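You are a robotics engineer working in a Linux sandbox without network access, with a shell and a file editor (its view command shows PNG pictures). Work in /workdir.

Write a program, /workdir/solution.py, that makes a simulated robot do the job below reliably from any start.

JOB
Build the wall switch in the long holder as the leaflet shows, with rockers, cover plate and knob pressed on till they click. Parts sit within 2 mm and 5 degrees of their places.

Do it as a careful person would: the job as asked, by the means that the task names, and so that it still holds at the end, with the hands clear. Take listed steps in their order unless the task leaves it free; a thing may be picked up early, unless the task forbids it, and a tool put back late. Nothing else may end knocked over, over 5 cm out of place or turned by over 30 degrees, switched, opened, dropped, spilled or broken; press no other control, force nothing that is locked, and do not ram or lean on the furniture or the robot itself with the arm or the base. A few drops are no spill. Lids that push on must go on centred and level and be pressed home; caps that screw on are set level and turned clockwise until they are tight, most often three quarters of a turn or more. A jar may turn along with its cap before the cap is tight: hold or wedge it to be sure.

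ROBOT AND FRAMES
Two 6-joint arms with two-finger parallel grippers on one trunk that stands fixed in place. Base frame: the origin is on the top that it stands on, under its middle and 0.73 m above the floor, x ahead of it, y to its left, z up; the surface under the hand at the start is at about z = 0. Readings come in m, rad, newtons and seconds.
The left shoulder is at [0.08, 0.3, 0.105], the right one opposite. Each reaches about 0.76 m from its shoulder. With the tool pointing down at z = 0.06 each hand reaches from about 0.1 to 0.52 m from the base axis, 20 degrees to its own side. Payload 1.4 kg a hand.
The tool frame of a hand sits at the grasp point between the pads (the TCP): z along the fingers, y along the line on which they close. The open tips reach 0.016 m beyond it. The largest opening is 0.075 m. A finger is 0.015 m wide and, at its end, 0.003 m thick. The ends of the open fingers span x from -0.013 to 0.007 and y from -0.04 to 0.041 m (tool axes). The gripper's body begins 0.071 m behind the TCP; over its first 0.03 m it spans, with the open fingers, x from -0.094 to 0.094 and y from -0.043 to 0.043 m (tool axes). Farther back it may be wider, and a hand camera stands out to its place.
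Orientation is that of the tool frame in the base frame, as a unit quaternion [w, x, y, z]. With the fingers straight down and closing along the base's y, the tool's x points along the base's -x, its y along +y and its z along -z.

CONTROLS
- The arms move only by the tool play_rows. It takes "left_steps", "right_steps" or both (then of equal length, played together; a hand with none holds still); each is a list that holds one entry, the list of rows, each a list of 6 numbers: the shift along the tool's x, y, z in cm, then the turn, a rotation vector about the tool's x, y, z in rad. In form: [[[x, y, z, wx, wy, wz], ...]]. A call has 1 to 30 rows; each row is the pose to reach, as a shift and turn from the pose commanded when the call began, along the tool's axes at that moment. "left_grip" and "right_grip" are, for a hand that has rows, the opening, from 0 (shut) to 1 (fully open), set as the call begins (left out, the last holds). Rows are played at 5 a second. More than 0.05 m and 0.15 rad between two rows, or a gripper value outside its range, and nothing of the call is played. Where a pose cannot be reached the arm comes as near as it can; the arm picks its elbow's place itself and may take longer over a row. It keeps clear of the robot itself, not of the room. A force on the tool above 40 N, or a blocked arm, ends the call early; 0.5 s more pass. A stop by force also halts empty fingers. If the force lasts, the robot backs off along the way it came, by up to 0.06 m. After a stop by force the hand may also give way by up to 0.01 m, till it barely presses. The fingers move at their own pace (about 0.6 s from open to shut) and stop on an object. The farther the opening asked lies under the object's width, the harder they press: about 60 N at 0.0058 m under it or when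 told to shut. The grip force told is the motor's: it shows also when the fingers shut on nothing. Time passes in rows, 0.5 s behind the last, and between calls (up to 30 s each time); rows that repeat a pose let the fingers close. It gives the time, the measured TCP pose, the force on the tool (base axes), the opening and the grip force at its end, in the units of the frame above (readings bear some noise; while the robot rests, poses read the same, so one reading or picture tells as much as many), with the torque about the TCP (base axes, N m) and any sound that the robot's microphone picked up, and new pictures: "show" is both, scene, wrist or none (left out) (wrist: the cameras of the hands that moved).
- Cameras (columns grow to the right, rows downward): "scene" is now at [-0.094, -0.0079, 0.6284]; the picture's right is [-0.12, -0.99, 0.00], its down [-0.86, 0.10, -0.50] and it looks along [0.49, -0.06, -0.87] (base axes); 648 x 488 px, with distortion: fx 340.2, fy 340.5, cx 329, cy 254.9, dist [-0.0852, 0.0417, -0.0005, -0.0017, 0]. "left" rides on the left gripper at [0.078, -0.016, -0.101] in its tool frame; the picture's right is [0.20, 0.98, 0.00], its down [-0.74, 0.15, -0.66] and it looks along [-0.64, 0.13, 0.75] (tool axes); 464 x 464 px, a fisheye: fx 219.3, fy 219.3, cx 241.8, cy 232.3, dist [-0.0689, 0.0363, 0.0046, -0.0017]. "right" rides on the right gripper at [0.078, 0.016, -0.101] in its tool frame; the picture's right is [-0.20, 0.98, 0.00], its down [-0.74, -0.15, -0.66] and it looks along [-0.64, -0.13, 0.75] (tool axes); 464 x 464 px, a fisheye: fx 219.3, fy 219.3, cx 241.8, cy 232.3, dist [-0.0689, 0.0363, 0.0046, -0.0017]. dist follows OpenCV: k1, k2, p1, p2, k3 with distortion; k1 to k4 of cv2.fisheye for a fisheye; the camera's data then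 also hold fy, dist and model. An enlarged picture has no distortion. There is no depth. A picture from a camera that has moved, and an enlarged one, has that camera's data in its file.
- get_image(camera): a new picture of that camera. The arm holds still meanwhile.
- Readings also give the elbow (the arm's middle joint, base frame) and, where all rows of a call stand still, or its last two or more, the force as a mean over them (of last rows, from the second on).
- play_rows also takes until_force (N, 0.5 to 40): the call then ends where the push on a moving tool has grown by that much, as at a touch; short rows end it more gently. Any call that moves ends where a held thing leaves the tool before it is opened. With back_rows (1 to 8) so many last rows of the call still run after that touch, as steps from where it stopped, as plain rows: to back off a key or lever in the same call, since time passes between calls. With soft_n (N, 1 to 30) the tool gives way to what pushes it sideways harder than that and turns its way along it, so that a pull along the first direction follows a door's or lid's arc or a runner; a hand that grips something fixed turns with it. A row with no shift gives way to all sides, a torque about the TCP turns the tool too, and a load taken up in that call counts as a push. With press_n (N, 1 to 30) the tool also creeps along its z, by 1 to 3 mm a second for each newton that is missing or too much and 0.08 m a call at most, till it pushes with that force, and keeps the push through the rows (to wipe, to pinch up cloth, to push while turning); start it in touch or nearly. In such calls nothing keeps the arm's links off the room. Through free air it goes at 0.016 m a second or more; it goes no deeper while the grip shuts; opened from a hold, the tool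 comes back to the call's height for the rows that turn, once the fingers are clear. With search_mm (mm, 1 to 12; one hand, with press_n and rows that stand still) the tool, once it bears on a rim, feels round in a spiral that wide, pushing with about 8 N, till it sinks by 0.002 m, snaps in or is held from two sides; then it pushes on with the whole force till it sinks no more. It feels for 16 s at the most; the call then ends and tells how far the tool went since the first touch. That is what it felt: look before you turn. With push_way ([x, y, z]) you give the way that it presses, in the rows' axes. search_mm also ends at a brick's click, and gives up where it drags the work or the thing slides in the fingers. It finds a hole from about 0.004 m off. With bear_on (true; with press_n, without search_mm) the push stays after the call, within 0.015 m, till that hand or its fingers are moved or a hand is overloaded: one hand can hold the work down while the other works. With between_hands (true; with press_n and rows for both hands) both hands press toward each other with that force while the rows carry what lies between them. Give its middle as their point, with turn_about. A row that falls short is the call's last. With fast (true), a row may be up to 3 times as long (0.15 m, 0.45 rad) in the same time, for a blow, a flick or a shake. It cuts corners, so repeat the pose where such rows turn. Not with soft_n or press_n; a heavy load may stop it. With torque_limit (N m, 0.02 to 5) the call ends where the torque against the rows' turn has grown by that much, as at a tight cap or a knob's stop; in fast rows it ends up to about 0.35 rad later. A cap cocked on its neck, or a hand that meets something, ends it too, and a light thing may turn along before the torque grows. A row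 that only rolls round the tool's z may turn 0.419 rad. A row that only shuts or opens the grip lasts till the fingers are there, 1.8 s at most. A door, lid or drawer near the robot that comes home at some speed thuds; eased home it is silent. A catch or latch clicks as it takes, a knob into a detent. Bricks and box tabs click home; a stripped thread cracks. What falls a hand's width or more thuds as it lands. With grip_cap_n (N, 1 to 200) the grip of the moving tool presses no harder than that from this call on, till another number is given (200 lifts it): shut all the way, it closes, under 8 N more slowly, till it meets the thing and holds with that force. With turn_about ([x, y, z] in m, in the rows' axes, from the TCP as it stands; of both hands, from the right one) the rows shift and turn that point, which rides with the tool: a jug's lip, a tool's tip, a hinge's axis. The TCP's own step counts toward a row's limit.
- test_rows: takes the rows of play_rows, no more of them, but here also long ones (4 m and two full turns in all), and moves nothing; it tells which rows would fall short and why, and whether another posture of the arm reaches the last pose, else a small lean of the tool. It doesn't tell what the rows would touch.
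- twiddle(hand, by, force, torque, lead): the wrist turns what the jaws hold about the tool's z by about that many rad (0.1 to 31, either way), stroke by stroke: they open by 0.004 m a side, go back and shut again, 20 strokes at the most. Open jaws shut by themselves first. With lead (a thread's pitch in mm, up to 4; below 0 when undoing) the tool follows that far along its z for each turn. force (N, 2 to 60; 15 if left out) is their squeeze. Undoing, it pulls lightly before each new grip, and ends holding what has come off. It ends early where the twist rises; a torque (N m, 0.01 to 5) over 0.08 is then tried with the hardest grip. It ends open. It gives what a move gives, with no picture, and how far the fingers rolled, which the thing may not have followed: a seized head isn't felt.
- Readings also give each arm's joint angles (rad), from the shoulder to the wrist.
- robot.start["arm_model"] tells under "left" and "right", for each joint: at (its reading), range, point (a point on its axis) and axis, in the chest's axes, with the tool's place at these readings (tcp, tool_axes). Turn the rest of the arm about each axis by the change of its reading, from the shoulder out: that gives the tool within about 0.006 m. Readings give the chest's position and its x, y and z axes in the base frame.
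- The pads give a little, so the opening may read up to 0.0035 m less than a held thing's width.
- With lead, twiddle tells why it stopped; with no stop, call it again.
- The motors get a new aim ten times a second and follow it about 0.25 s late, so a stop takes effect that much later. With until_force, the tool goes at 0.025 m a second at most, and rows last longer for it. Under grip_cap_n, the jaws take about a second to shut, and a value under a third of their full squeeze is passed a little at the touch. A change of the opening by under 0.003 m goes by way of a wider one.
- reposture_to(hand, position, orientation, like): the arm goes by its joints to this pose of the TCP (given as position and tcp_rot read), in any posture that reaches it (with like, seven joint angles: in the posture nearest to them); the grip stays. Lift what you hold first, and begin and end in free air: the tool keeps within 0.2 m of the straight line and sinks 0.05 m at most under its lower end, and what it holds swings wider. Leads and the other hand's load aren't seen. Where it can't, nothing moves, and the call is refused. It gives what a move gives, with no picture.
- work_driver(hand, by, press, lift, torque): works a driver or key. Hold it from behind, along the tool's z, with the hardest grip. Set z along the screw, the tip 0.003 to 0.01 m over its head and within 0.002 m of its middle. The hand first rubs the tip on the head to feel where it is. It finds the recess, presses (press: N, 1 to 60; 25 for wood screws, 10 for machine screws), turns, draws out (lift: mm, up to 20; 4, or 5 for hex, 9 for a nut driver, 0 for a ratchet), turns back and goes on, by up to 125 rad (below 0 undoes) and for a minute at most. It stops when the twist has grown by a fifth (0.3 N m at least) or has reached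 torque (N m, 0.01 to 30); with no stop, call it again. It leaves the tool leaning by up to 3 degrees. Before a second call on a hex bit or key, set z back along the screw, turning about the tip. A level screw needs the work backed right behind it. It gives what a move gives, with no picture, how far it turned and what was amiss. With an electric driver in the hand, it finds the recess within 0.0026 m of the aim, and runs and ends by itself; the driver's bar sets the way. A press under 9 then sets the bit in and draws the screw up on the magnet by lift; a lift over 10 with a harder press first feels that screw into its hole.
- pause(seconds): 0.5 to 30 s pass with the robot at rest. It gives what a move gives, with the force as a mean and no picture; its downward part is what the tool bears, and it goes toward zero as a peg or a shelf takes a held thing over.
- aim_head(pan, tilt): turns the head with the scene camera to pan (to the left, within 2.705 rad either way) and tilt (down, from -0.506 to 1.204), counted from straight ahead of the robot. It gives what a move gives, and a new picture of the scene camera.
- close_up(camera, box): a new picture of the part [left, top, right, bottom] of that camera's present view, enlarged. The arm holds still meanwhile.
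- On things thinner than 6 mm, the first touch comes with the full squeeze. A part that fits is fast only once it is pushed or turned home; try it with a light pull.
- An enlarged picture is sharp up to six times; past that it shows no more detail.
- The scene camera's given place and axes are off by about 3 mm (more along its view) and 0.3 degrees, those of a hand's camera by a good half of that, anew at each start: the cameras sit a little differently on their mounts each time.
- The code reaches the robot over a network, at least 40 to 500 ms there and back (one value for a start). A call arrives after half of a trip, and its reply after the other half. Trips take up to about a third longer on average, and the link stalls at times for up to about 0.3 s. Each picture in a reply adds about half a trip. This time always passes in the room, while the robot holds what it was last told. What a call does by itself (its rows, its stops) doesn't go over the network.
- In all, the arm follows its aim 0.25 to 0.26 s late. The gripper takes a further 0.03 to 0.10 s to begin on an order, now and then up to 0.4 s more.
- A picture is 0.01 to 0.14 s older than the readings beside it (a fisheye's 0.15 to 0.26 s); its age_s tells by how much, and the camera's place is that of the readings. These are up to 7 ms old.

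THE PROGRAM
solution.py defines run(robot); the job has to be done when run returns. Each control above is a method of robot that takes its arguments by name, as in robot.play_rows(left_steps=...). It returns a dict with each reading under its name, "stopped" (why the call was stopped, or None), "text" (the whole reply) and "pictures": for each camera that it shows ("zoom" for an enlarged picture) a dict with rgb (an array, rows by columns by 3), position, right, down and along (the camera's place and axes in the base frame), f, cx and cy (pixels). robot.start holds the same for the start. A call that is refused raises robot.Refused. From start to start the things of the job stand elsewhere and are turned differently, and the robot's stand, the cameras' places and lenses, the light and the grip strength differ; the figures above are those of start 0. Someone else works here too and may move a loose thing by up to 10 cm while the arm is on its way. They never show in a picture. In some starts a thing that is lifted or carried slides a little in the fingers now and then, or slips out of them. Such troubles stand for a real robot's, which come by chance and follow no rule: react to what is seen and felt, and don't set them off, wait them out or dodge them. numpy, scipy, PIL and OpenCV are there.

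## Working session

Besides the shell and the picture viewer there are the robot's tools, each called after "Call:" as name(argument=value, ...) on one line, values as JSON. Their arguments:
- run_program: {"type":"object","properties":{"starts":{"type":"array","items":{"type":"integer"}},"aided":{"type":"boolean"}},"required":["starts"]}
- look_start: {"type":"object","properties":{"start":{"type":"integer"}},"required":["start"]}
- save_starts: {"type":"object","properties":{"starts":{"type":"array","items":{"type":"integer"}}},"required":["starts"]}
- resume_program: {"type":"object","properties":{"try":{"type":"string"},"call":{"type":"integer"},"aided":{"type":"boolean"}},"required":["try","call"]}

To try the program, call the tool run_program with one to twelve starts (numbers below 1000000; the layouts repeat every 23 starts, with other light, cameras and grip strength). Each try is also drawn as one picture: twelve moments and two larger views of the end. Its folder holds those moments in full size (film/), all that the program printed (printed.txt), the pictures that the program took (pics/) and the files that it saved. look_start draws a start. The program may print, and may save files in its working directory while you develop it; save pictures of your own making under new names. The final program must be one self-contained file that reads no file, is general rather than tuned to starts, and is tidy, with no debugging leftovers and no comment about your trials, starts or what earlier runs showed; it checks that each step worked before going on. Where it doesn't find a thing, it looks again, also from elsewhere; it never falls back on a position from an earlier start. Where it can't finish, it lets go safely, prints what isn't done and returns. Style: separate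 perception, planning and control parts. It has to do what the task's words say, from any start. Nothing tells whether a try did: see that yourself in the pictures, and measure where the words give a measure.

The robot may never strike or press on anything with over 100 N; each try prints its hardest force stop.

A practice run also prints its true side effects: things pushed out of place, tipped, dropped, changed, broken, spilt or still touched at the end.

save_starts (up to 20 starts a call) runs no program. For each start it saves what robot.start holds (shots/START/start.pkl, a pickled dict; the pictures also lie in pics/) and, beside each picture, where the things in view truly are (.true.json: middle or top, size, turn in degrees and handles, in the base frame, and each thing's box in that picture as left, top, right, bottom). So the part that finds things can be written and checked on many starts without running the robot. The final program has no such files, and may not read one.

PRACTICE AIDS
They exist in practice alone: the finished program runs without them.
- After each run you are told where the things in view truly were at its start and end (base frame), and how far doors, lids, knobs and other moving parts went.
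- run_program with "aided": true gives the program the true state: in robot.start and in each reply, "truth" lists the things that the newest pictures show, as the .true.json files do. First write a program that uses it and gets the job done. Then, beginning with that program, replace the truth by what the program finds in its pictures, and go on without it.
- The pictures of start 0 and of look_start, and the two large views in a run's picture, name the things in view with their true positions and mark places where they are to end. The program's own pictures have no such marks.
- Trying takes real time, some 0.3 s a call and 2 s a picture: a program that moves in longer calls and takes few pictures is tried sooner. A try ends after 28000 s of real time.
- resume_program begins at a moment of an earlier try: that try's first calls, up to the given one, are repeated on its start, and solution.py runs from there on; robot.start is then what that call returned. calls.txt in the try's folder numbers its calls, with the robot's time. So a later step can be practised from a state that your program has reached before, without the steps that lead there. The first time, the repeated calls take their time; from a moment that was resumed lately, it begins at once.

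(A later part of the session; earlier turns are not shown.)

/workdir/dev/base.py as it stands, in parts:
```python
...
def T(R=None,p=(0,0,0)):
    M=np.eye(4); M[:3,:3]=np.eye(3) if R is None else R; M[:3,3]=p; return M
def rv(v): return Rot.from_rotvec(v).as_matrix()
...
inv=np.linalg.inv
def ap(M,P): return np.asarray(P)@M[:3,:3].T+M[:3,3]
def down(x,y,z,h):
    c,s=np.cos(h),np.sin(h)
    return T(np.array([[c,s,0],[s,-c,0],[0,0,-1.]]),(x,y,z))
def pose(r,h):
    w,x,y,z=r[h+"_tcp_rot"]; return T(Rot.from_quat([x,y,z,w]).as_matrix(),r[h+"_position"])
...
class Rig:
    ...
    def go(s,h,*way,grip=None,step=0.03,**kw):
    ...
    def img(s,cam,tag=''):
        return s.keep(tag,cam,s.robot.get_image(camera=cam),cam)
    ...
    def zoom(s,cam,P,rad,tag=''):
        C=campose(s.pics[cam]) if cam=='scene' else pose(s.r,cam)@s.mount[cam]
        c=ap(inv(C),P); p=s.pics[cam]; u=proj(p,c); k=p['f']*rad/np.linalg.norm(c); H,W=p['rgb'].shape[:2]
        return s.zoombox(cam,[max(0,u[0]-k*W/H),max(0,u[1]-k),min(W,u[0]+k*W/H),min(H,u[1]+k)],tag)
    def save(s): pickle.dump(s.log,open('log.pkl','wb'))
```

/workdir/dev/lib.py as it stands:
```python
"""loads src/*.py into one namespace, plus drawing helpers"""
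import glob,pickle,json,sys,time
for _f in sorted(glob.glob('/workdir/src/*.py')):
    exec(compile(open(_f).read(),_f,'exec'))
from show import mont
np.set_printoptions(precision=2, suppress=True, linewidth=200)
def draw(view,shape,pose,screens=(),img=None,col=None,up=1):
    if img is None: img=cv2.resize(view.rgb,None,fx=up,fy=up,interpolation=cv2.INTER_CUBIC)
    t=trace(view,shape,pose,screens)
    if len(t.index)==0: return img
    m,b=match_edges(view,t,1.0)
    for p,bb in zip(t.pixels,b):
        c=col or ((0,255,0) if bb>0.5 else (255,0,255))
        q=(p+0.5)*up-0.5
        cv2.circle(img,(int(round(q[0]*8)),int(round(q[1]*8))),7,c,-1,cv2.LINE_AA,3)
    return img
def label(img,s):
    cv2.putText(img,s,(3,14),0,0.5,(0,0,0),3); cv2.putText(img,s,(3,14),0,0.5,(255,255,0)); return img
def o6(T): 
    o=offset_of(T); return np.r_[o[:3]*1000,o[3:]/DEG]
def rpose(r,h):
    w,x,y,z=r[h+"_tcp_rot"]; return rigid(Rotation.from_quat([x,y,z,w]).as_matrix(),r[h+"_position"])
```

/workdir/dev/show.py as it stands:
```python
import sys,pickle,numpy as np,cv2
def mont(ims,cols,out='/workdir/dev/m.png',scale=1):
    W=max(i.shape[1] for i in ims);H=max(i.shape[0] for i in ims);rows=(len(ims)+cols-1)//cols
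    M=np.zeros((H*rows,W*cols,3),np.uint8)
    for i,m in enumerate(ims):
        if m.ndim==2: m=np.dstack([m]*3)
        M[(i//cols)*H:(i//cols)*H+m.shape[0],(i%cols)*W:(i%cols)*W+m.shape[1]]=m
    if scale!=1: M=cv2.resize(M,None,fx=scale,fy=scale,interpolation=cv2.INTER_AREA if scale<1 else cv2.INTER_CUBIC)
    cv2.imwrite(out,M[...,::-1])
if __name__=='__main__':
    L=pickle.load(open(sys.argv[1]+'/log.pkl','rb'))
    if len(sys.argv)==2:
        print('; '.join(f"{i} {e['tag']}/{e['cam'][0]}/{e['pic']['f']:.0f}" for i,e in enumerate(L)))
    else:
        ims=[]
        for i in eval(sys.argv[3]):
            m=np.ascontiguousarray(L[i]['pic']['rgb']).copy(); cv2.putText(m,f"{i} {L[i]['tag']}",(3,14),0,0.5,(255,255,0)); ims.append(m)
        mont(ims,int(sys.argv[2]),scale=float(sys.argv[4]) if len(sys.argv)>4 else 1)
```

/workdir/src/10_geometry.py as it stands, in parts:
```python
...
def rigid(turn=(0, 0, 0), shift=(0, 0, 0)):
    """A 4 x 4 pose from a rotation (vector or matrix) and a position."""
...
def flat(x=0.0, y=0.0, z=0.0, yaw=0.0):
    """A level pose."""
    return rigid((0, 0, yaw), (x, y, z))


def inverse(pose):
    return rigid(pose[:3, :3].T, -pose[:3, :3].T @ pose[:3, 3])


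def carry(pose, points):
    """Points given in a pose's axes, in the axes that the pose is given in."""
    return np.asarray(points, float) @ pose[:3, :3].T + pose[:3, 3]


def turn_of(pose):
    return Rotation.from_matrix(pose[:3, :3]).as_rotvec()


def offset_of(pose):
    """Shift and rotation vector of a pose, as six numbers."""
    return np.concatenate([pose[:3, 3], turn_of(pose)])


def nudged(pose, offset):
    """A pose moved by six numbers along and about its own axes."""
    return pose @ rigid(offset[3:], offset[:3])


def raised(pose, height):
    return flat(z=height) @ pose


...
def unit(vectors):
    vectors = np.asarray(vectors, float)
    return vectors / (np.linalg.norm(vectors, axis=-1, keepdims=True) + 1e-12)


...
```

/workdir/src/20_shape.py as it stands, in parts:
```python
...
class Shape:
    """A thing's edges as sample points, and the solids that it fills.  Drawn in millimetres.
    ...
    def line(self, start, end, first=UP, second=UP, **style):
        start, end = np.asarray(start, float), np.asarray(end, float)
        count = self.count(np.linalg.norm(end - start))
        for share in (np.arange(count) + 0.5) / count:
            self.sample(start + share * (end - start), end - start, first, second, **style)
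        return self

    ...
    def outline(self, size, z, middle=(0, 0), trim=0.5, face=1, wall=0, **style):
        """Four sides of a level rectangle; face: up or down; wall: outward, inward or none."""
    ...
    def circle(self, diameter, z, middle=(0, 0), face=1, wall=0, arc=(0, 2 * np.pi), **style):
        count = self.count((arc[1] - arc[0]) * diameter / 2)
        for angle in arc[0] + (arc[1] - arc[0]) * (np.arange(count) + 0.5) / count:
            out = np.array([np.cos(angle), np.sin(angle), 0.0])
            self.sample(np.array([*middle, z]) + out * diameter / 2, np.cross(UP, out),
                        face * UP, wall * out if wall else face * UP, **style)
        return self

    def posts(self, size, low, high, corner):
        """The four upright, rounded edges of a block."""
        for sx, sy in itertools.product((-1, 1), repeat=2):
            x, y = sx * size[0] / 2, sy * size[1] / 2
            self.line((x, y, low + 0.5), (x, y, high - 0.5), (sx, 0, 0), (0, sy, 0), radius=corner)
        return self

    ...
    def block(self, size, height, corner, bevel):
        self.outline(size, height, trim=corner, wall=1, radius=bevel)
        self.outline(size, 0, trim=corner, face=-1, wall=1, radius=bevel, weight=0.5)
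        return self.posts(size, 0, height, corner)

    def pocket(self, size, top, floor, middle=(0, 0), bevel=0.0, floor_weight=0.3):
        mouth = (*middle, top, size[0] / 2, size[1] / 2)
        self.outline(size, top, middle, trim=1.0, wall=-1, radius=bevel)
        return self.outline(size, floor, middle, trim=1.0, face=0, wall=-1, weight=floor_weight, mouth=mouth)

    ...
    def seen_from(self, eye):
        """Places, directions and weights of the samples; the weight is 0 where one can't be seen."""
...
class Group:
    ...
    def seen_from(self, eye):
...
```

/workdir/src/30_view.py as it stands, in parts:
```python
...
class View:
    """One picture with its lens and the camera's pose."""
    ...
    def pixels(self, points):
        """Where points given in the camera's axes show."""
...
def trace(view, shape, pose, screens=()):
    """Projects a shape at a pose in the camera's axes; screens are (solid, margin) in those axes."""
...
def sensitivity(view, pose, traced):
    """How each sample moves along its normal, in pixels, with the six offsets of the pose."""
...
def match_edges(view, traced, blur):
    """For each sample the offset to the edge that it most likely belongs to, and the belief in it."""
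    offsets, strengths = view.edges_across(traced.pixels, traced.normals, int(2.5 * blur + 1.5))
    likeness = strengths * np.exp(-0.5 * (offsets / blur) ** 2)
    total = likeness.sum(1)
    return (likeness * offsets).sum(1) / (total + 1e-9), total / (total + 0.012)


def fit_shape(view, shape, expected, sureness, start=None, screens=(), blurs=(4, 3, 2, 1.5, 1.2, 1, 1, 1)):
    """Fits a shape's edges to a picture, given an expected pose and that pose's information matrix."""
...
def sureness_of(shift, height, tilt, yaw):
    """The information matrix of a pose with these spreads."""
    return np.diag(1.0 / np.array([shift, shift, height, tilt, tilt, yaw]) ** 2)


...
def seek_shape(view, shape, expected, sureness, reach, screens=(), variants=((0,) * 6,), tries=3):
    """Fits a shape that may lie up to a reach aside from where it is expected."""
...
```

View /workdir/dev/m.png

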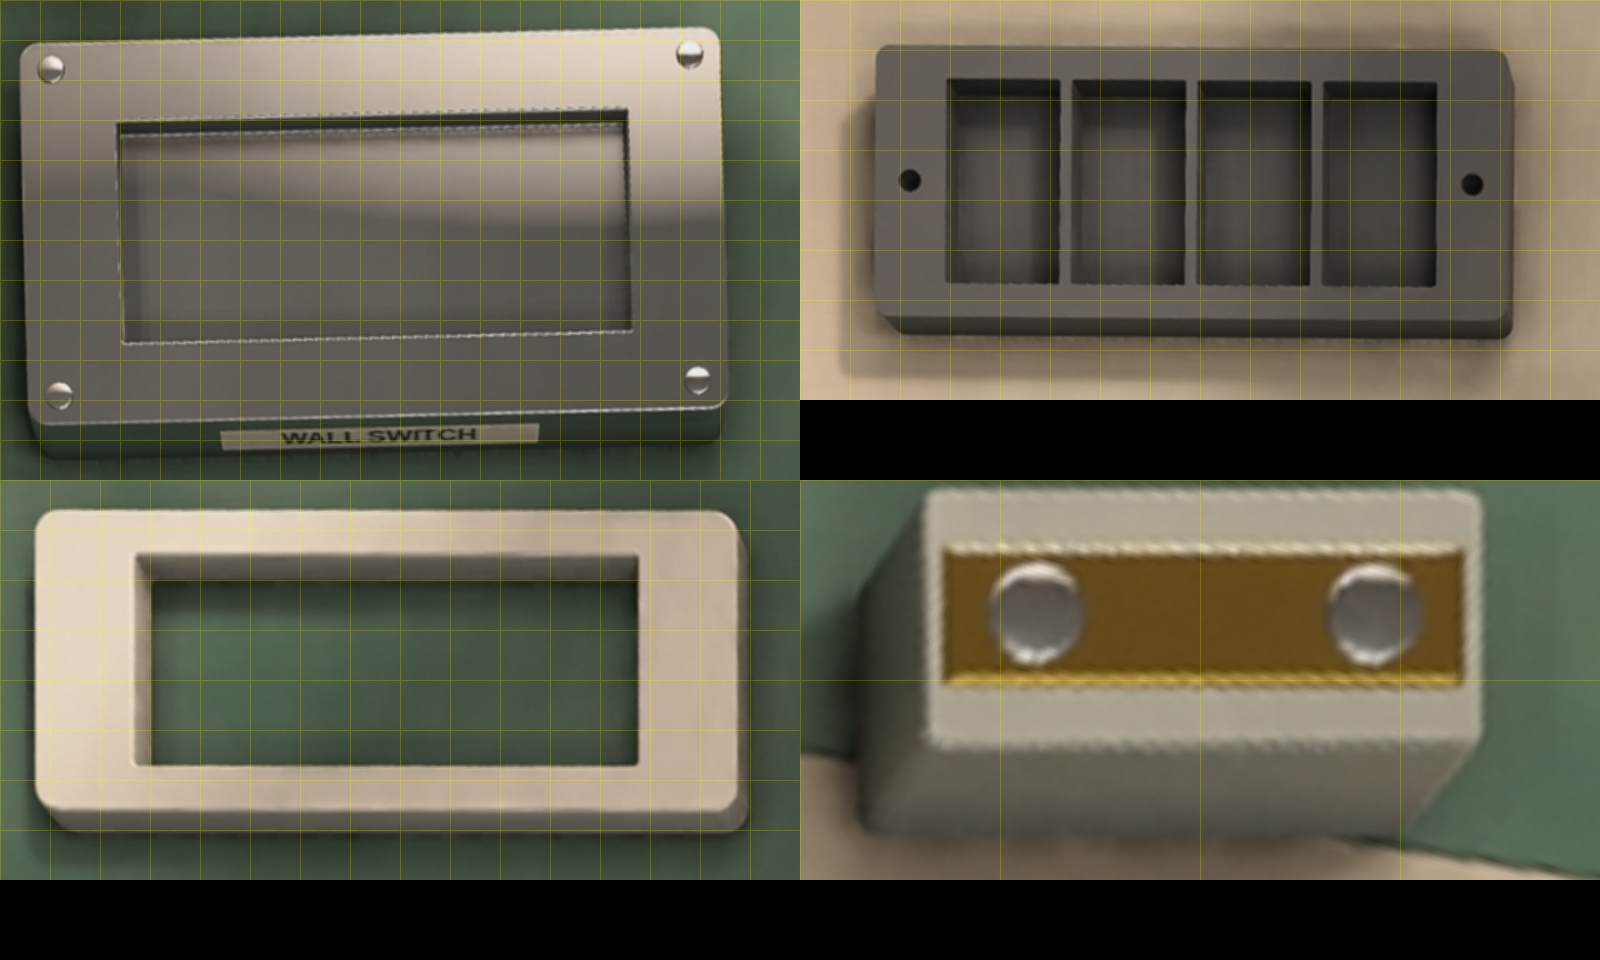

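```bash
cd /workdir/dev; cat > calib.py <<'EOF'
from lib import *
Shape.count=lambda self,length: max(1,int(length/self.pitch+0.4321))
def holder(p):
    s=Shape(2.5).block((p['L'],p['W']),p['H'],p['c'],p['b']).pocket((p['pl'],p['pw']),p['H'],p['fl'])
    for sx,sy in itertools.product((-1,1),repeat=2): s.circle(p['sd'],p['H']+p['sh'],(sx*p['sx'],sy*p['sy']),weight=0.5)
    y=-p['W']/2-0.1; n=(0,-1,0)
    for z in (p['z0'],p['z1']): s.line((-p['lx'],y,z),(p['lx'],y,z),n,n,weight=0.5)
    for x in (-p['lx'],p['lx']): s.line((x,y,p['z0']),(x,y,p['z1']),n,n,weight=0.5)
    return s
def frame(p):
    s=Shape(2).block((p['L'],p['W']),p['H'],p['c'],p['b'])
    for k in range(4): s.pocket((p['pl'],p['pw']),p['H'],p['fl'],((k-1.5)*p['pitch'],0))
    for sx in(-1,1): s.circle(p['hd'],p['H'],(sx*p['hx'],0))
    return s
def cover(p): return Shape(2).block((p['L'],p['W']),p['H'],p['c'],p['b']).pocket((p['pl'],p['pw']),p['H'],p['fl'],bevel=p['ib'])
def body(p): return Shape(1).block((p['W'],p['L']),p['H'],p['c'],p['b']).pocket((p['pw'],p['pl']),p['H'],p['fl'],bevel=p['ib'])
def dimmer(p):
    s=Shape(1).block((p['W'],p['L']),p['H'],p['c'],p['b'])
    s.posts((p['d'],p['d']),p['H'],p['top']-1,p['d']/2).circle(p['d'],p['top'],wall=1,radius=p['tb'])
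    return s
def slider(p):
    s=Shape(1).block((p['W'],p['L']),p['H'],p['c'],p['b']).outline((p['sw'],p['sl']),p['sz'])
    for sy in(-1,1): s.circle(p['d'],p['dz'],(0,sy*p['dy']),weight=0.5)
    return s
def rocker(p):
    s=Shape(1); w,l=p['W']/2,p['L']/2
    s.outline((p['W'],p['L']),0,trim=1,face=-1,wall=1,radius=0.4,weight=0.5).posts((p['W'],p['L']),0,8,p['c'])
    w,l=p['tw']/2,p['tl']/2
    for sy in(-1,1):
        n=(0,-sy*(p['H']-p['M']),l)
        s.line((-w+.5,sy*l,p['H']),(w-.5,sy*l,p['H']),n,(0,sy,0),radius=p['b'])
        for sx in(-1,1): s.line((sx*w,0,p['M']),(sx*w,sy*l,p['H']),n,(sx,0,0),radius=p['b'])
        s.line((-w,sy*p['g'],p['M']),(w,sy*p['g'],p['M']),weight=0.5)
    return s
def knob(p):
    s=Shape(0.8).circle(p['D'],p['H'],wall=1,radius=p['b']).circle(p['D0'],0,face=-1,wall=1,radius=0.3,weight=0.5).posts((p['L'],p['L']),0,p['H'],p['L']/2).circle(p['d'],p['dz'])
    return s
M={'holder':(holder,dict(L=174,W=94,H=16,c=6,b=.6,pl=127,pw=55,fl=11,sd=7,sh=.5,sx=79.5,sy=40.5,z0=4,z1=12,lx=40),0),
'switch frame':(frame,dict(L=126,W=54,H=12,c=3,b=.4,pl=22.6,pw=40.6,fl=3,pitch=25,hd=4.4,hx=56),0),
'cover plate':(cover,dict(L=140,W=60,H=8,c=5,b=.7,pl=100,pw=42,fl=0,ib=.5),0),
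'switch body':(body,dict(L=40,W=22,H=19,c=1.5,b=.4,pl=28.6,pw=13.6,fl=14,ib=.3),0),
'dimmer module':(dimmer,dict(L=40,W=22,H=19,c=1.5,b=.4,d=6,top=29,tb=1.2),0),
'contact slider':(slider,dict(L=28,W=13,H=10,c=1.2,b=.4,sw=7,sl=26,sz=10.3,d=4.8,dz=11,dy=8.4),90),
'rocker':(rocker,dict(L=40,W=23,H=12,M=9,c=1.2,b=.3,tw=23,tl=40,g=0.2),0),
'dimmer knob':(knob,dict(L=20,D=20,D0=20,H=14,b=.5,d=14,dz=15),0)}
def calib(name,obs,fixed=('L',)):
    f,p,_=M[name]; p=dict(p); p0=dict(p); keys=[k for k in p if k not in fixed]
    for o in obs:
        o['fit']=seek_shape(o['view'],f(p),o['exp'],o['S'],0.02,o.get('scr',()),[(0,0,z,0,0,a*DEG) for a in(-4,0,4) for z in (-.005,0,.005)],5)
    for it in range(14):
        blur=2.5 if it<3 else 1.5 if it<6 else 1.0
        s0=f(p); sk=[f({**p,k:p[k]+1e-4}) for k in keys]
        A=np.diag([1/(0.25 if k in('b','ib') else 1.5)**2 for k in keys]); b=A@np.array([p0[k]-p[k] for k in keys])
        for o in obs:
            v=o['view']; o['fit']=fit_shape(v,s0,o['exp'],o['S'],o['fit'].pose,o.get('scr',()),(blur,)*4); P=o['fit'].pose
            t=trace(v,s0,P,o.get('scr',())); m,bel=match_edges(v,t,blur); J=sensitivity(v,P,t); eye=inverse(P)[:3,3]
            K=np.stack([((v.pixels(carry(P,s.seen_from(eye)[0][t.index]))-t.pixels)*t.normals).sum(1)/1e-4 for s in sk],1); K[np.abs(K)>100]=0
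            w=t.weights*bel/(2*blur)**2
            Hi=np.linalg.inv(J.T@(J*w[:,None])+o['S']); C=K.T@(J*w[:,None])
            A+=K.T@(K*w[:,None])-C@Hi@C.T; b+=K.T@(w*m)-C@Hi@(J.T@(w*m)-o['S']@offset_of(inverse(o['exp'])@P))
        d=np.linalg.solve(A,b)
        for k,x in zip(keys,d): p[k]+=x
        for k in('b','ib'):
            if k in p: p[k]=float(np.clip(p[k],0,0.88))
    sd=np.sqrt(np.diag(np.linalg.inv(A)))
    print(name,' '.join(f"{k}={p[k]:.2f}({s:.2f})" for k,s in zip(keys,sd)))
    return f(p)
if __name__=='__main__':
    L=pickle.load(open('/workdir/runs/006_start0/log.pkl','rb')); th=L[0]['truth']
    th=json.load(open('/workdir/shots/0/pics/000_scene.true.json'))['things']+[dict(name='holder',centre=[0.3185,-0.0035,0],yaw=-90.2)]
    ims=[]
    for name in M:
        obs=[]
        for i,e in enumerate(L):
            if not e['tag'].endswith(name): continue
            v=View(e['pic']); c=[inverse(v.pose)@flat(*t['centre'][:2],0,(t['yaw']+M[name][2])*DEG) for t in th if t['name']==e['tag']]
            exp=min(c,key=lambda P:np.linalg.norm(v.pixels(P[:3,3])-(v.width/2,v.height/2)))
            if i==10: continue
            obs.append(dict(i=i,view=v,exp=exp,cam=e['cam'],S=sureness_of(.004,.004,.3*DEG,1*DEG) if e['cam']=='scene' else sureness_of(.01,.01,4*DEG,4*DEG)))
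        s=calib(name,obs,() if name=='holder' else ('L',))
        for o in obs:
            v=o['view']; E=v.pose@o['exp']@inverse(o['fit'].pose)@inverse(v.pose); c=(v.pose@o['exp'])[:3,3]
            print('  ',o['i'],o['cam'],'sup %.2f'%o['fit'].support,'shift',(carry(E,c)-c)*1000,'rot',turn_of(E)/DEG)
        for o in (obs[-3],obs[-2]): ims.append(label(draw(o['view'],s,o['fit'].pose),str(o['i'])))
    mont(ims,4)
EOF
time python3 calib.py
```

```text
holder L=175.00(0.68) W=95.43(0.42) H=15.13(0.28) c=5.71(0.70) b=0.17(0.20) pl=127.36(0.51) pw=54.61(0.26) fl=12.16(0.36) sd=6.79(0.28) sh=0.59(0.36) sx=79.57(0.36) sy=40.59(0.27) z0=2.95(0.40) z1=11.90(0.41) lx=40.18(0.45)
   13 scene sup 0.95 shift [ 0.93  0.03 -2.55] rot [-0.1   0.16 -0.15]
   39 right sup 0.80 shift [3.73 6.96 0.61] rot [ 1.32 -1.3  -1.65]
   41 right sup 0.91 shift [3.04 6.67 0.03] rot [ 1.57 -1.19 -1.67]
   43 right sup 0.87 shift [2.42 6.32 1.91] rot [ 0.95 -2.58 -1.47]
   63 left sup 0.73 shift [ 2.09 -2.33 -2.42] rot [ 0.1 -1.4 -0.2]
   65 left sup 0.85 shift [ 4.79 -2.23 -2.38] rot [ 0.56 -0.1  -0.59]
   67 left sup 0.82 shift [ 5.59  1.52 -2.57] rot [ 0.45 -0.84 -0.69]
switch frame W=54.02(0.14) H=11.65(0.35) c=3.43(0.61) b=0.07(0.21) pl=22.65(0.07) pw=40.58(0.12) fl=2.94(0.43) pitch=24.94(0.04) hd=4.08(0.23) hx=55.87(0.17)
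   0 scene sup 0.98 shift [-2.14 -1.   -4.17] rot [-0.07  0.03  0.41]
   57 left sup 0.92 shift [-0.56 -4.09 -2.32] rot [ 0.21 -1.37  0.1 ]
   59 left sup 0.88 shift [ 1.62 -3.37 -2.41] rot [ 0.39 -1.24 -0.08]
   61 left sup 0.91 shift [ 2.46 -1.27 -2.36] rot [ 0.48 -1.11 -0.11]
cover plate W=60.13(0.20) H=7.08(0.24) c=5.38(0.60) b=0.58(0.20) pl=99.81(0.20) pw=41.65(0.19) fl=0.29(0.32) ib=0.37(0.21)
   11 scene sup 1.00 shift [-1.89 -1.16 -4.39] rot [-0.1   0.09  0.03]
   45 left sup 1.00 shift [ 1.98 -2.78 -0.52] rot [ 0.41 -0.74 -0.14]
   47 left sup 0.94 shift [ 2.79 -1.9  -0.67] rot [-0.56 -0.77 -0.82]
   49 left sup 0.96 shift [ 1.71  0.04 -0.27] rot [ 0.29 -0.61 -0.54]
switch body W=22.00(0.06) H=19.10(0.18) c=1.65(0.18) b=0.48(0.15) pl=28.76(0.13) pw=13.75(0.10) fl=14.23(0.22) ib=0.51(0.18)
   1 scene sup 0.99 shift [-3.01 -0.94 -0.74] rot [-0.25  0.03 -0.04]
   3 scene sup 0.99 shift [-3.09 -1.45 -1.64] rot [-0.31  0.04  0.42]
   5 scene sup 0.99 shift [-3.01 -0.39  0.9 ] rot [-0.15 -0.1   0.53]
   33 right sup 1.00 shift [-3.71  5.56  0.59] rot [ 1.31 -0.59 -1.7 ]
   35 right sup 1.00 shift [-2.41  6.15  0.29] rot [ 1.24 -0.87 -1.31]
   37 right sup 0.93 shift [-0.73  5.54  0.82] rot [ 0.91 -0.86 -1.24]
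dimmer module W=22.08(0.09) H=18.62(0.23) c=1.46(0.24) b=0.29(0.20) d=5.83(0.16) top=28.33(0.84) tb=1.41(1.14)
   7 scene sup 0.97 shift [-2.61 -0.93 -2.54] rot [0.   0.19 0.2 ]
   51 left sup 0.97 shift [ 1.41  1.68 -1.02] rot [ 0.39 -0.12 -0.13]
   53 left sup 1.00 shift [ 3.46  0.75 -1.7 ] rot [ 0.54 -0.08  0.14]
   55 left sup 0.93 shift [ 2.51 -1.22 -1.22] rot [ 0.46 -0.91 -0.01]
contact slider W=12.90(0.07) H=10.29(0.18) c=0.66(0.22) b=0.11(0.15) sw=6.30(0.06) sl=26.02(0.14) sz=10.76(0.17) d=4.94(0.10) dz=10.85(0.19) dy=8.45(0.07)
   2 scene sup 0.93 shift [-3.77 -0.03  1.62] rot [ 0.05 -0.04 -0.12]
   4 scene sup 0.91 shift [-2.98 -0.93 -1.39] rot [-0.14  0.02  0.44]
   6 scene sup 0.95 shift [-2.13 -1.15 -2.67] rot [-0.13 -0.01 -0.44]
   27 right sup 0.96 shift [1.15 4.36 2.31] rot [ 2.14 -1.01 -1.17]
   29 right sup 0.96 shift [0.47 4.42 0.35] rot [ 1.21  0.03 -1.85]
   31 right sup 0.85 shift [-1.77  5.76  0.2 ] rot [ 1.97 -0.68 -1.49]
rocker W=23.33(0.20) H=12.23(0.23) M=9.11(0.22) c=1.22(0.31) b=0.21(0.21) tw=22.59(0.15) tl=39.39(0.19) g=0.00(0.04)
   8 scene sup 1.00 shift [-4.34  0.16  0.9 ] rot [ 0.01 -0.26 -0.07]
   9 scene sup 0.98 shift [-1.   -1.75 -4.13] rot [ 0.01  0.25 -0.4 ]
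   15 right sup 1.00 shift [ 3.29 -1.44  1.14] rot [-0.12 -2.74 -1.46]
   17 right sup 0.99 shift [2.81 0.22 1.06] rot [ 0.22 -2.75 -2.  ]
   19 right sup 1.00 shift [1.86 1.8  0.75] rot [ 0.42 -2.21 -1.67]
dimmer knob D=20.28(0.15) D0=19.90(0.27) H=12.24(0.33) b=0.22(0.21) d=14.33(0.09) dz=15.28(0.32)
   12 scene sup 0.66 shift [ 2.33 -2.75 -8.  ] rot [0.14 0.06 0.02]
   21 right sup 0.80 shift [ 1.21  7.49 -5.9 ] rot [ 0.32 -1.21  0.78]
   23 right sup 0.82 shift [ 5.9   3.59 -6.53] rot [ 0.68 -0.58  0.11]
   25 right sup 0.83 shift [ 4.99 -1.85 -6.08] rot [ 1.42 -1.59  0.22]
real	0m25.700s
user	0m25.389s
sys	0m0.286s
```

View /workdir/dev/m.png

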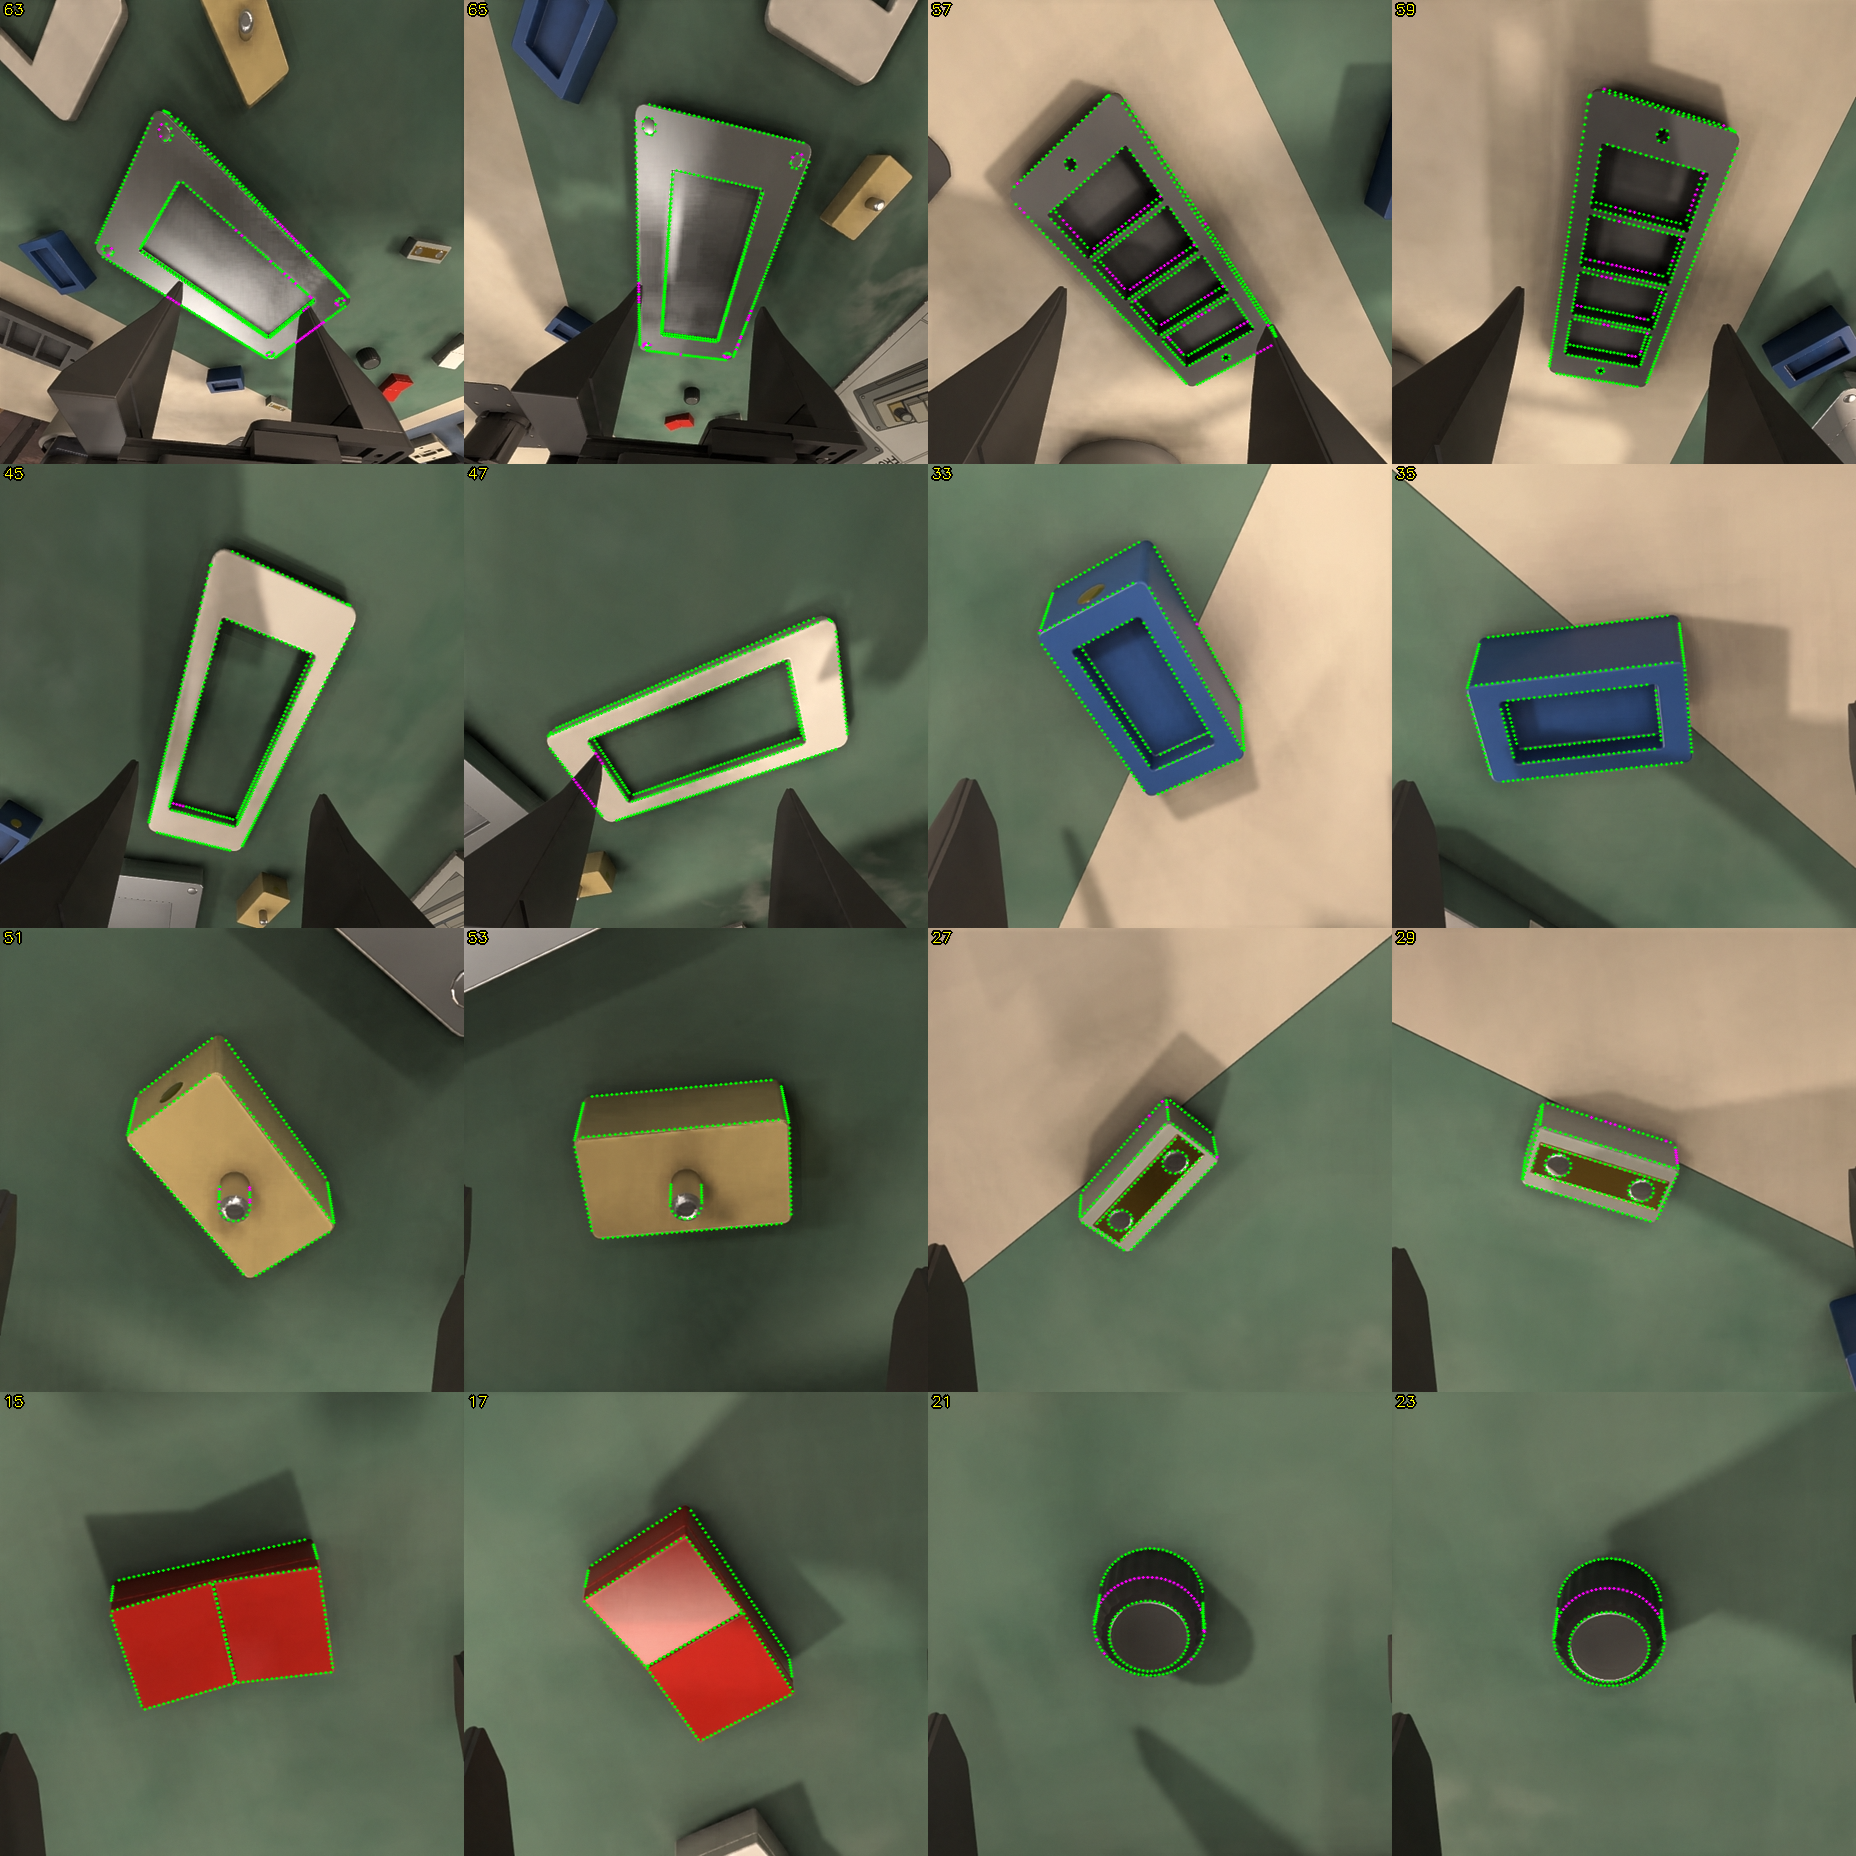

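```bash
cd /workdir; cat > src/50_kinematics.py <<'EOF'
# ======================================================================================
# Planning
# ======================================================================================

def downward(x, y, z, heading):
    """A tool pose with the fingers straight down and the camera's side toward a heading."""
    return flat(x, y, z, heading) @ rigid((np.pi, 0, 0))


class Linkage:
    """An arm's kinematics: a turning foot, three pitch joints, a wrist swing and a roll."""

    JOINTS = [0, 1, 3, 4, 5, 6]

    def __init__(self, model, chest):
        self.rest = np.array(model["at"])[self.JOINTS]
        self.limits = np.array(model["range"])[self.JOINTS]
        self.points = carry(chest, np.array(model["point"])[self.JOINTS])
        self.axes = unit(np.array(model["axis"])[self.JOINTS]) @ chest[:3, :3].T
        axes = Rotation.from_matrix(np.array(model["tool_axes"])).as_matrix()
        tools = [chest @ rigid(turn, model["tcp"]) for turn in (axes, axes.T)]
        self.tool = max(tools, key=lambda tool: abs(tool[:3, 2] @ self.axes[5]))
        self.foot, shoulder, elbow, knuckle = self.points[:4]
        wrist = self.points[5] + self.axes[5] * ((self.points[4] - self.points[5]) @ self.axes[5])
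        self.wrist_in_tool = carry(inverse(self.tool), wrist)
        self.shoulder = np.array([np.linalg.norm((shoulder - self.foot)[:2]), shoulder[2]])
        self.lengths = np.linalg.norm(np.diff([shoulder, elbow, knuckle, wrist], axis=0), axis=1)
        self.side = np.sign(self.axes[0, 2])
        self.zero = np.zeros(6)
        self.zero = self.rest - self.angles_for(self.tool)

    def forward(self, angles):
        """The tool's pose, and a point on and the direction of each joint's axis."""
        motion, points, axes = np.eye(4), [], []
        for point, axis, change in zip(self.points, self.axes, angles - self.rest):
            points.append(carry(motion, point))
            axes.append(motion[:3, :3] @ axis)
            turn = rigid(axis * change)[:3, :3]
            motion = motion @ rigid(turn, point - turn @ point)
        return motion @ self.tool, np.array(points), np.array(axes)

    def rates(self, angles):
        """How the tool moves, along and about its own axes, with each joint."""
        tool, points, axes = self.forward(angles)
        return np.vstack([(np.cross(axes, tool[:3, 3] - points) @ tool[:3, :3]).T, (axes @ tool[:3, :3]).T])

    def angles_for(self, tool):
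        """The elbow-up joint angles for a tool pose, or None where the arm is too short."""
        wrist = carry(tool, self.wrist_in_tool)
        out = wrist - self.foot
        bearing = np.arctan2(out[1], out[0])
        x_axis, _, z_axis = (flat(yaw=-bearing) @ tool)[:3, :3].T
        pitch = np.pi + np.arctan2(-z_axis[0], -z_axis[2])
        swing_axis = np.array([np.cos(pitch), 0, -np.sin(pitch)])
        roll = np.arctan2(np.linalg.det([swing_axis, x_axis, z_axis]), swing_axis @ x_axis)
        upper, fore, neck = self.lengths
        span = (np.hypot(*out[:2]), wrist[2]) - self.shoulder - neck * np.array([np.sin(pitch), np.cos(pitch)])
        cosine = (span @ span - upper ** 2 - fore ** 2) / (2 * upper * fore)
        if abs(cosine) > 1:
            return None
        bend = np.arccos(cosine)
        lean = np.arctan2(*span) - np.arctan2(fore * np.sin(bend), upper + fore * cosine)
        return self.zero + (self.side * bearing, lean, bend, pitch - lean - bend,
                            -self.side * np.arcsin(z_axis[1]), self.side * roll)

    def slack(self, tool):
        """How far the tightest joint stays from its end, or the elbow from straight; negative if beyond."""
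        angles = self.angles_for(tool)
        if angles is None:
            return -1.0
        return min((angles - self.limits[:, 0]).min(), (self.limits[:, 1] - angles).min(),
                   0.5 * (angles[2] - self.zero[2] - 0.2))
EOF
cat > dev/t2.py <<'EOF'
from lib import *
np.set_printoptions(precision=4)
for s in (0,2,12):
  st=pickle.load(open(f'/workdir/shots/{s}/start.pkl','rb'))
  for h in HANDS:
    k=Linkage(st['arm_model'][h],rigid(np.array(st['chest axes']).T,st['chest position']))
    e=[]
    for i in range(200):
        q=np.array([0,.6,1.5,1,1.57,0])+np.random.uniform(-1,1,6)*[1,.4,.5,.5,.8,2]
        e.append(k.angles_for(k.forward(q)[0])-q)
    print(s,h,np.abs(e).max(0),k.zero,k.lengths,k.wrist_in_tool,o6(inverse(k.tool)@rpose(st,h)).round(2))
EOF
cd dev; python3 t2.py; cd ..; cat > solution.py <<'EOF'
import sys; sys.path.insert(0,'/workdir/dev')
from base import *
import lib
def run(robot):
    g=Rig(robot); D=np.radians; st=robot.start
    g.go('left',down(0.33,0.15,0.15,D(150))@T(rv([0,D(-45),0])),down(0.27,0.0,0.15,D(125))@T(rv([0,D(-80),0])))
    for hd,w in ((-145,0.075),(-55,0.075),(-55,0.04),(-55,0.0)):
        P=down(0.355,-0.123,0.06,D(hd)); g.go('right',P,P,P,grip=w)
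        g.img('left','full'); g.zoom('left',ap(P,[-0.01,0,-0.04]),0.09,'fingers'); g.zoom('left',ap(P,[0,0,-0.005]),0.045 if w else 0.03,'fingers')
    g.zoom('left',[0.318,-0.003,0.01],0.06,'holder')
    g.go('right',down(0.33,-0.33,0.1,D(180)),grip=0.075)
    for t in st['truth']:
        if t['name'] in('dimmer knob','red rocker'): g.zoom('left',t['centre'],0.04,t['name'])
    g.save()
    k=lib.Linkage(st['arm_model']['right'],lib.rigid(np.array(st['chest axes']).T,st['chest position']))
    P=down(0.36,-0.2,0.07,D(-110)); x,y,z,w=Rot.from_matrix(P[:3,:3]).as_quat()
    g.r=robot.reposture_to(hand='right',position=list(P[:3,3]),orientation=[w,x,y,z]); g.cmd['right']=P
    rng=np.random.default_rng(0)
    def wob(Q,amps):
        J=k.rates(k.angles_for(Q)); d=J@np.array([1,1,-1,1,1,1.])
        return [lib.nudged(Q,d*a) for a in amps]
    for name,f in (('plain',lambda Q:[Q]),('plain+wait',lambda Q:[Q,Q,Q]),('dither',lambda Q:wob(Q,[.012,-.009,.006,-.004,.002,0])),('dither2',lambda Q:wob(Q,[.008,-.007,.006,-.005,.004,-.003,.002,-.001,0])),
                   ('drop6',lambda Q:[lib.raised(Q,z/1000) for z in(8,8,6,4,2,0)]),('drop2',lambda Q:[lib.raised(Q,z/1000) for z in(4,4,3,2,1,0)])):
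        E=[];Eq=[]
        for i in range(8):
            Q=lib.nudged(P,rng.normal(0,1,6)*[.002,.002,.002,.01,.01,.01])
            g.go('right',*f(Q)); M=pose(g.r,'right'); E.append(lib.o6(inv(Q)@M)); Eq.append((np.array(g.r['right_joint angles'])[k.JOINTS]-k.angles_for(Q))*1000)
        print(name,'mean',np.mean(E,0),'sd',np.std(E,0),'q mean',np.mean(Eq,0),'sd',np.std(Eq,0))
    # touch the table with shut fingers: stiffness and force readings
    P=down(0.27,-0.14,0.03,D(-140)); g.go('right',lib.raised(P,0.03),P,grip=0)
    def rep(tag): print(tag,'cmd-meas',lib.o6(inv(pose(g.r,'right'))@g.cmd['right']),'pos',np.array(g.r['right_position'])*1000,g.r['right_wrist_force'],g.r.get('right_mean force'),g.r['stopped'])
    for z in (22,19,17,15,13,11,9,7):
        Q=down(0.27,-0.14,z/1000,D(-140)); g.go('right',Q,Q,Q); rep(z)
    for d in (2,4,8,12):
        g.go('right',*[lib.nudged(Q,np.array([0,d/1000,0,0,0,0]))]*3); rep('y%d'%d)
    g.go('right',Q,P); rep('up')
    r=robot.play_rows(right_steps=[[[0,0,0.3*i,0,0,0] for i in range(1,8)]],until_force=4); print([l for l in r['text'].split('\n') if not l.startswith(('left','chest'))])
    r=robot.play_rows(right_steps=[[[0]*6]*10],press_n=15); print([l for l in r['text'].split('\n') if not l.startswith(('left','chest'))])
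    r=robot.pause(seconds=0.5); print(r['right_position'],r['right_mean force'])
    r=robot.play_rows(right_steps=[[[0,0,-1,0,0,0]]]); print(r['right_position'])
EOF
```

```text
0 left [0.0001 0.0002 0.0002 0.0002 0.0001 0.0001] [ 0.0002 -0.      0.2403 -0.2403  1.5708  0.    ] [0.264  0.2522 0.074 ] [-0.044  -0.     -0.1663] [ 0.1   0.4  -0.    0.07  0.03 -0.09]
0 right [0.0001 0.0002 0.0003 0.0003 0.0002 0.0001] [-0.0001  0.0003  0.2398 -0.2401  1.5707 -0.0001] [0.264  0.2523 0.074 ] [-0.0439 -0.     -0.1663] [-0.1   0.1   0.1   0.02  0.02  0.05]
2 left [0.0001 0.0002 0.0005 0.0006 0.0002 0.0002] [ 0.0001 -0.0003  0.2406 -0.2404  1.5708  0.0002] [0.264  0.2522 0.0739] [-0.0441 -0.     -0.1664] [ 0.17  0.1  -0.1   0.02  0.02 -0.07]
2 right [0.     0.0001 0.0001 0.0001 0.     0.0001] [ 0.     -0.0001  0.2405 -0.2405  1.5707 -0.    ] [0.264  0.2523 0.0741] [-0.0441 -0.     -0.1663] [0.   0.1  0.2  0.06 0.08 0.06]
12 left [0.0001 0.0001 0.0001 0.0001 0.0002 0.0001] [-0.0002  0.0002  0.2398 -0.2399  1.5707 -0.0002] [0.264  0.2522 0.0739] [-0.044  -0.     -0.1663] [ 0.04  0.21  0.06 -0.1   0.02 -0.05]
12 right [0.     0.0001 0.0002 0.0002 0.0001 0.0001] [ 0.      0.0003  0.2401 -0.2404  1.5708 -0.    ] [0.264  0.2523 0.074 ] [-0.044   0.     -0.1664] [ 0.1  -0.    0.3  -0.   -0.06 -0.06]
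```

Call:
run_program(starts=[0], aided=true)

```text
start 0: the program ran to its end; ended at 138 s after 88 calls; force stops 0; side effects: none; picture: runs/007_start0/film.png
truly, at the start (base frame, m): switch frame middle [0.132, 0.119, 0.006], turned -91.0 degrees; switch body middle [0.206, -0.08, 0.01], turned -129.0 degrees; contact slider middle [0.205, -0.167, 0.006], turned 99.0 degrees; switch body middle [0.237, 0.099, 0.01], turned 144.0 degrees; contact slider middle [0.431, -0.345, 0.006], turned 171.0 degrees; switch body middle [0.148, -0.259, 0.01], turned -5.0 degrees; contact slider middle [0.422, -0.102, 0.006], turned -59.0 degrees; dimmer module middle [0.408, 0.064, 0.015], turned 163.0 degrees; red rocker middle [0.323, -0.252, 0.006], turned 119.0 degrees; white rocker middle [0.399, -0.242, 0.006], turned 116.0 degrees; white rocker middle [0.211, -0.345, 0.006], turned 20.0 degrees; cover plate middle [0.363, 0.182, 0.004], turned 81.0 degrees; dimmer knob middle [0.332, -0.178, 0.008], turned 77.0 degrees; contact deck middle [0.37, -0.47, 0.008], turned -85.0 degrees; contact deck middle [0.465, -0.47, 0.008], turned -96.0 degrees; contact deck middle [0.275, -0.47, 0.008], turned -93.0 degrees
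truly, at the end (base frame, m): switch frame middle [0.132, 0.119, 0.006], turned -91.0 degrees; switch body middle [0.206, -0.08, 0.01], turned -129.0 degrees; contact slider middle [0.205, -0.167, 0.006], turned 99.0 degrees; switch body middle [0.237, 0.099, 0.01], turned 144.0 degrees; contact slider middle [0.431, -0.345, 0.006], turned 171.0 degrees; switch body middle [0.148, -0.259, 0.01], turned -5.0 degrees; contact slider middle [0.422, -0.102, 0.006], turned -59.0 degrees; dimmer module middle [0.408, 0.064, 0.015], turned 163.0 degrees; red rocker middle [0.323, -0.252, 0.006], turned 119.0 degrees; white rocker middle [0.399, -0.242, 0.006], turned 116.0 degrees; white rocker middle [0.211, -0.345, 0.006], turned 20.0 degrees; cover plate middle [0.363, 0.182, 0.004], turned 81.0 degrees; dimmer knob middle [0.332, -0.178, 0.008], turned 77.0 degrees; contact deck middle [0.275, -0.47, 0.008], turned -93.0 degrees; wall switch leaflet middle [0.615, -0.084, 0.133], turned -92.0 degrees; contact deck middle [0.37, -0.47, 0.008], turned -85.0 degrees
.16, 0.88] None
17 cmd-meas [-0.33 -0.55  1.7   0.25 -0.03  0.39] pos [ 269.4 -139.8   18.7] [-0.2, -0.1, 1.8] [-0.4, -0.18, 1.27] None
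15 cmd-meas [-0.15 -0.15  2.5   0.36  0.01  0.35] pos [ 269.8 -140.    17.5] [0.0, 0.9, 2.2] [-0.47, 0.18, 1.5] None
13 cmd-meas [-0.58 -0.11  3.2   0.29 -0.14  0.35] pos [ 269.5 -140.3   16.2] [1.2, 1.1, 6.1] [1.21, 1.43, 6.45] None
11 cmd-meas [-0.79 -0.17  4.8   0.25 -0.03  0.35] pos [ 269.3 -140.4   15.8] [3.0, 2.7, 11.8] [2.46, 2.04, 12.34] None
9 cmd-meas [-1.    0.05  6.3   0.29 -0.14  0.35] pos [ 269.3 -140.7   15.3] [2.6, 2.5, 18.5] [1.95, 2.3, 18.17] None
7 cmd-meas [-1.25 -0.3   7.9   0.29 -0.14  0.35] pos [ 268.9 -140.6   14.9] [1.7, 1.7, 23.0] [1.04, 0.69, 23.58] None
y2 cmd-meas [-2.71  0.66  7.09 -0.03 -0.25  0.35] pos [ 267.1 -140.7   14.1] [2.9, 1.1, 22.6] [2.81, 0.94, 23.71] None
y4 cmd-meas [-2.14  2.04  7.57 -0.54 -0.2   0.49] pos [ 267.1 -139.8   14.6] [2.6, 1.3, 22.6] [2.71, 0.65, 23.36] None
y8 cmd-meas [-2.7   5.72  7.23 -1.66 -0.12  0.6 ] pos [ 266.4 -139.8   14.4] [3.9, 0.3, 22.9] [4.06, 0.06, 22.9] None
y12 cmd-meas [-1.87  9.22  7.46 -2.75 -0.15  1.  ] pos [ 266.7 -138.7   14.9] [4.3, -1.8, 22.6] [4.51, -1.33, 22.99] None
up cmd-meas [-0.78 -0.01 -1.5  -0.51  0.06 -0.38] pos [ 269.4 -140.5   28.5] [-0.4, 0.0, -1.9] None None
['clock: 132.9', 'right_position: [0.27, -0.141, 0.0163]', 'right_tcp_rot: [0.003, -0.339, 0.941, -0.005]', 'right_wrist_force: [0.0, 0.0, 0.0]', 'right_ft_torque: [-0.02, -0.05, -0.02]', 'right_grip_width: 0.0', 'right_gripper_force: 45.7', 'right_joint angles: [0.66, 0.222, 0.0, 2.021, 0.897, 1.581, -0.031]', 'right_elbow: [0.1217, -0.2519, 0.3651]', "right joints allow a turn about the tool's z of: [2.094, -2.094]", 'head pan, tilt: [-0.12, 1.049]', "stopped in row 7 (right hand): the force on the tool changed by as much as was asked; the commanded pose now lies on the row's line, as far along as the tool got"]
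['clock: 135.7', 'right_position: [0.2699, -0.1413, 0.0156]', 'right_tcp_rot: [0.002, -0.341, 0.94, -0.002]', 'right_wrist_force: [0.5, 1.1, 15.9]', 'right_mean force: [0.52, 1.03, 15.11]', 'right_ft_torque: [-0.01, -0.03, -0.03]', 'right_grip_width: 0.0', 'right_gripper_force: 45.7', 'right_joint angles: [0.658, 0.223, 0.0, 2.025, 0.894, 1.576, -0.038]', 'right_elbow: [0.1217, -0.2519, 0.3651]', "right joints allow a turn about the tool's z of: [2.094, -2.094]", 'head pan, tilt: [-0.12, 1.049]']
[0.2699, -0.1413, 0.0156] [0.47, 1.0, 15.74]
[0.2702, -0.1409, 0.02]
```

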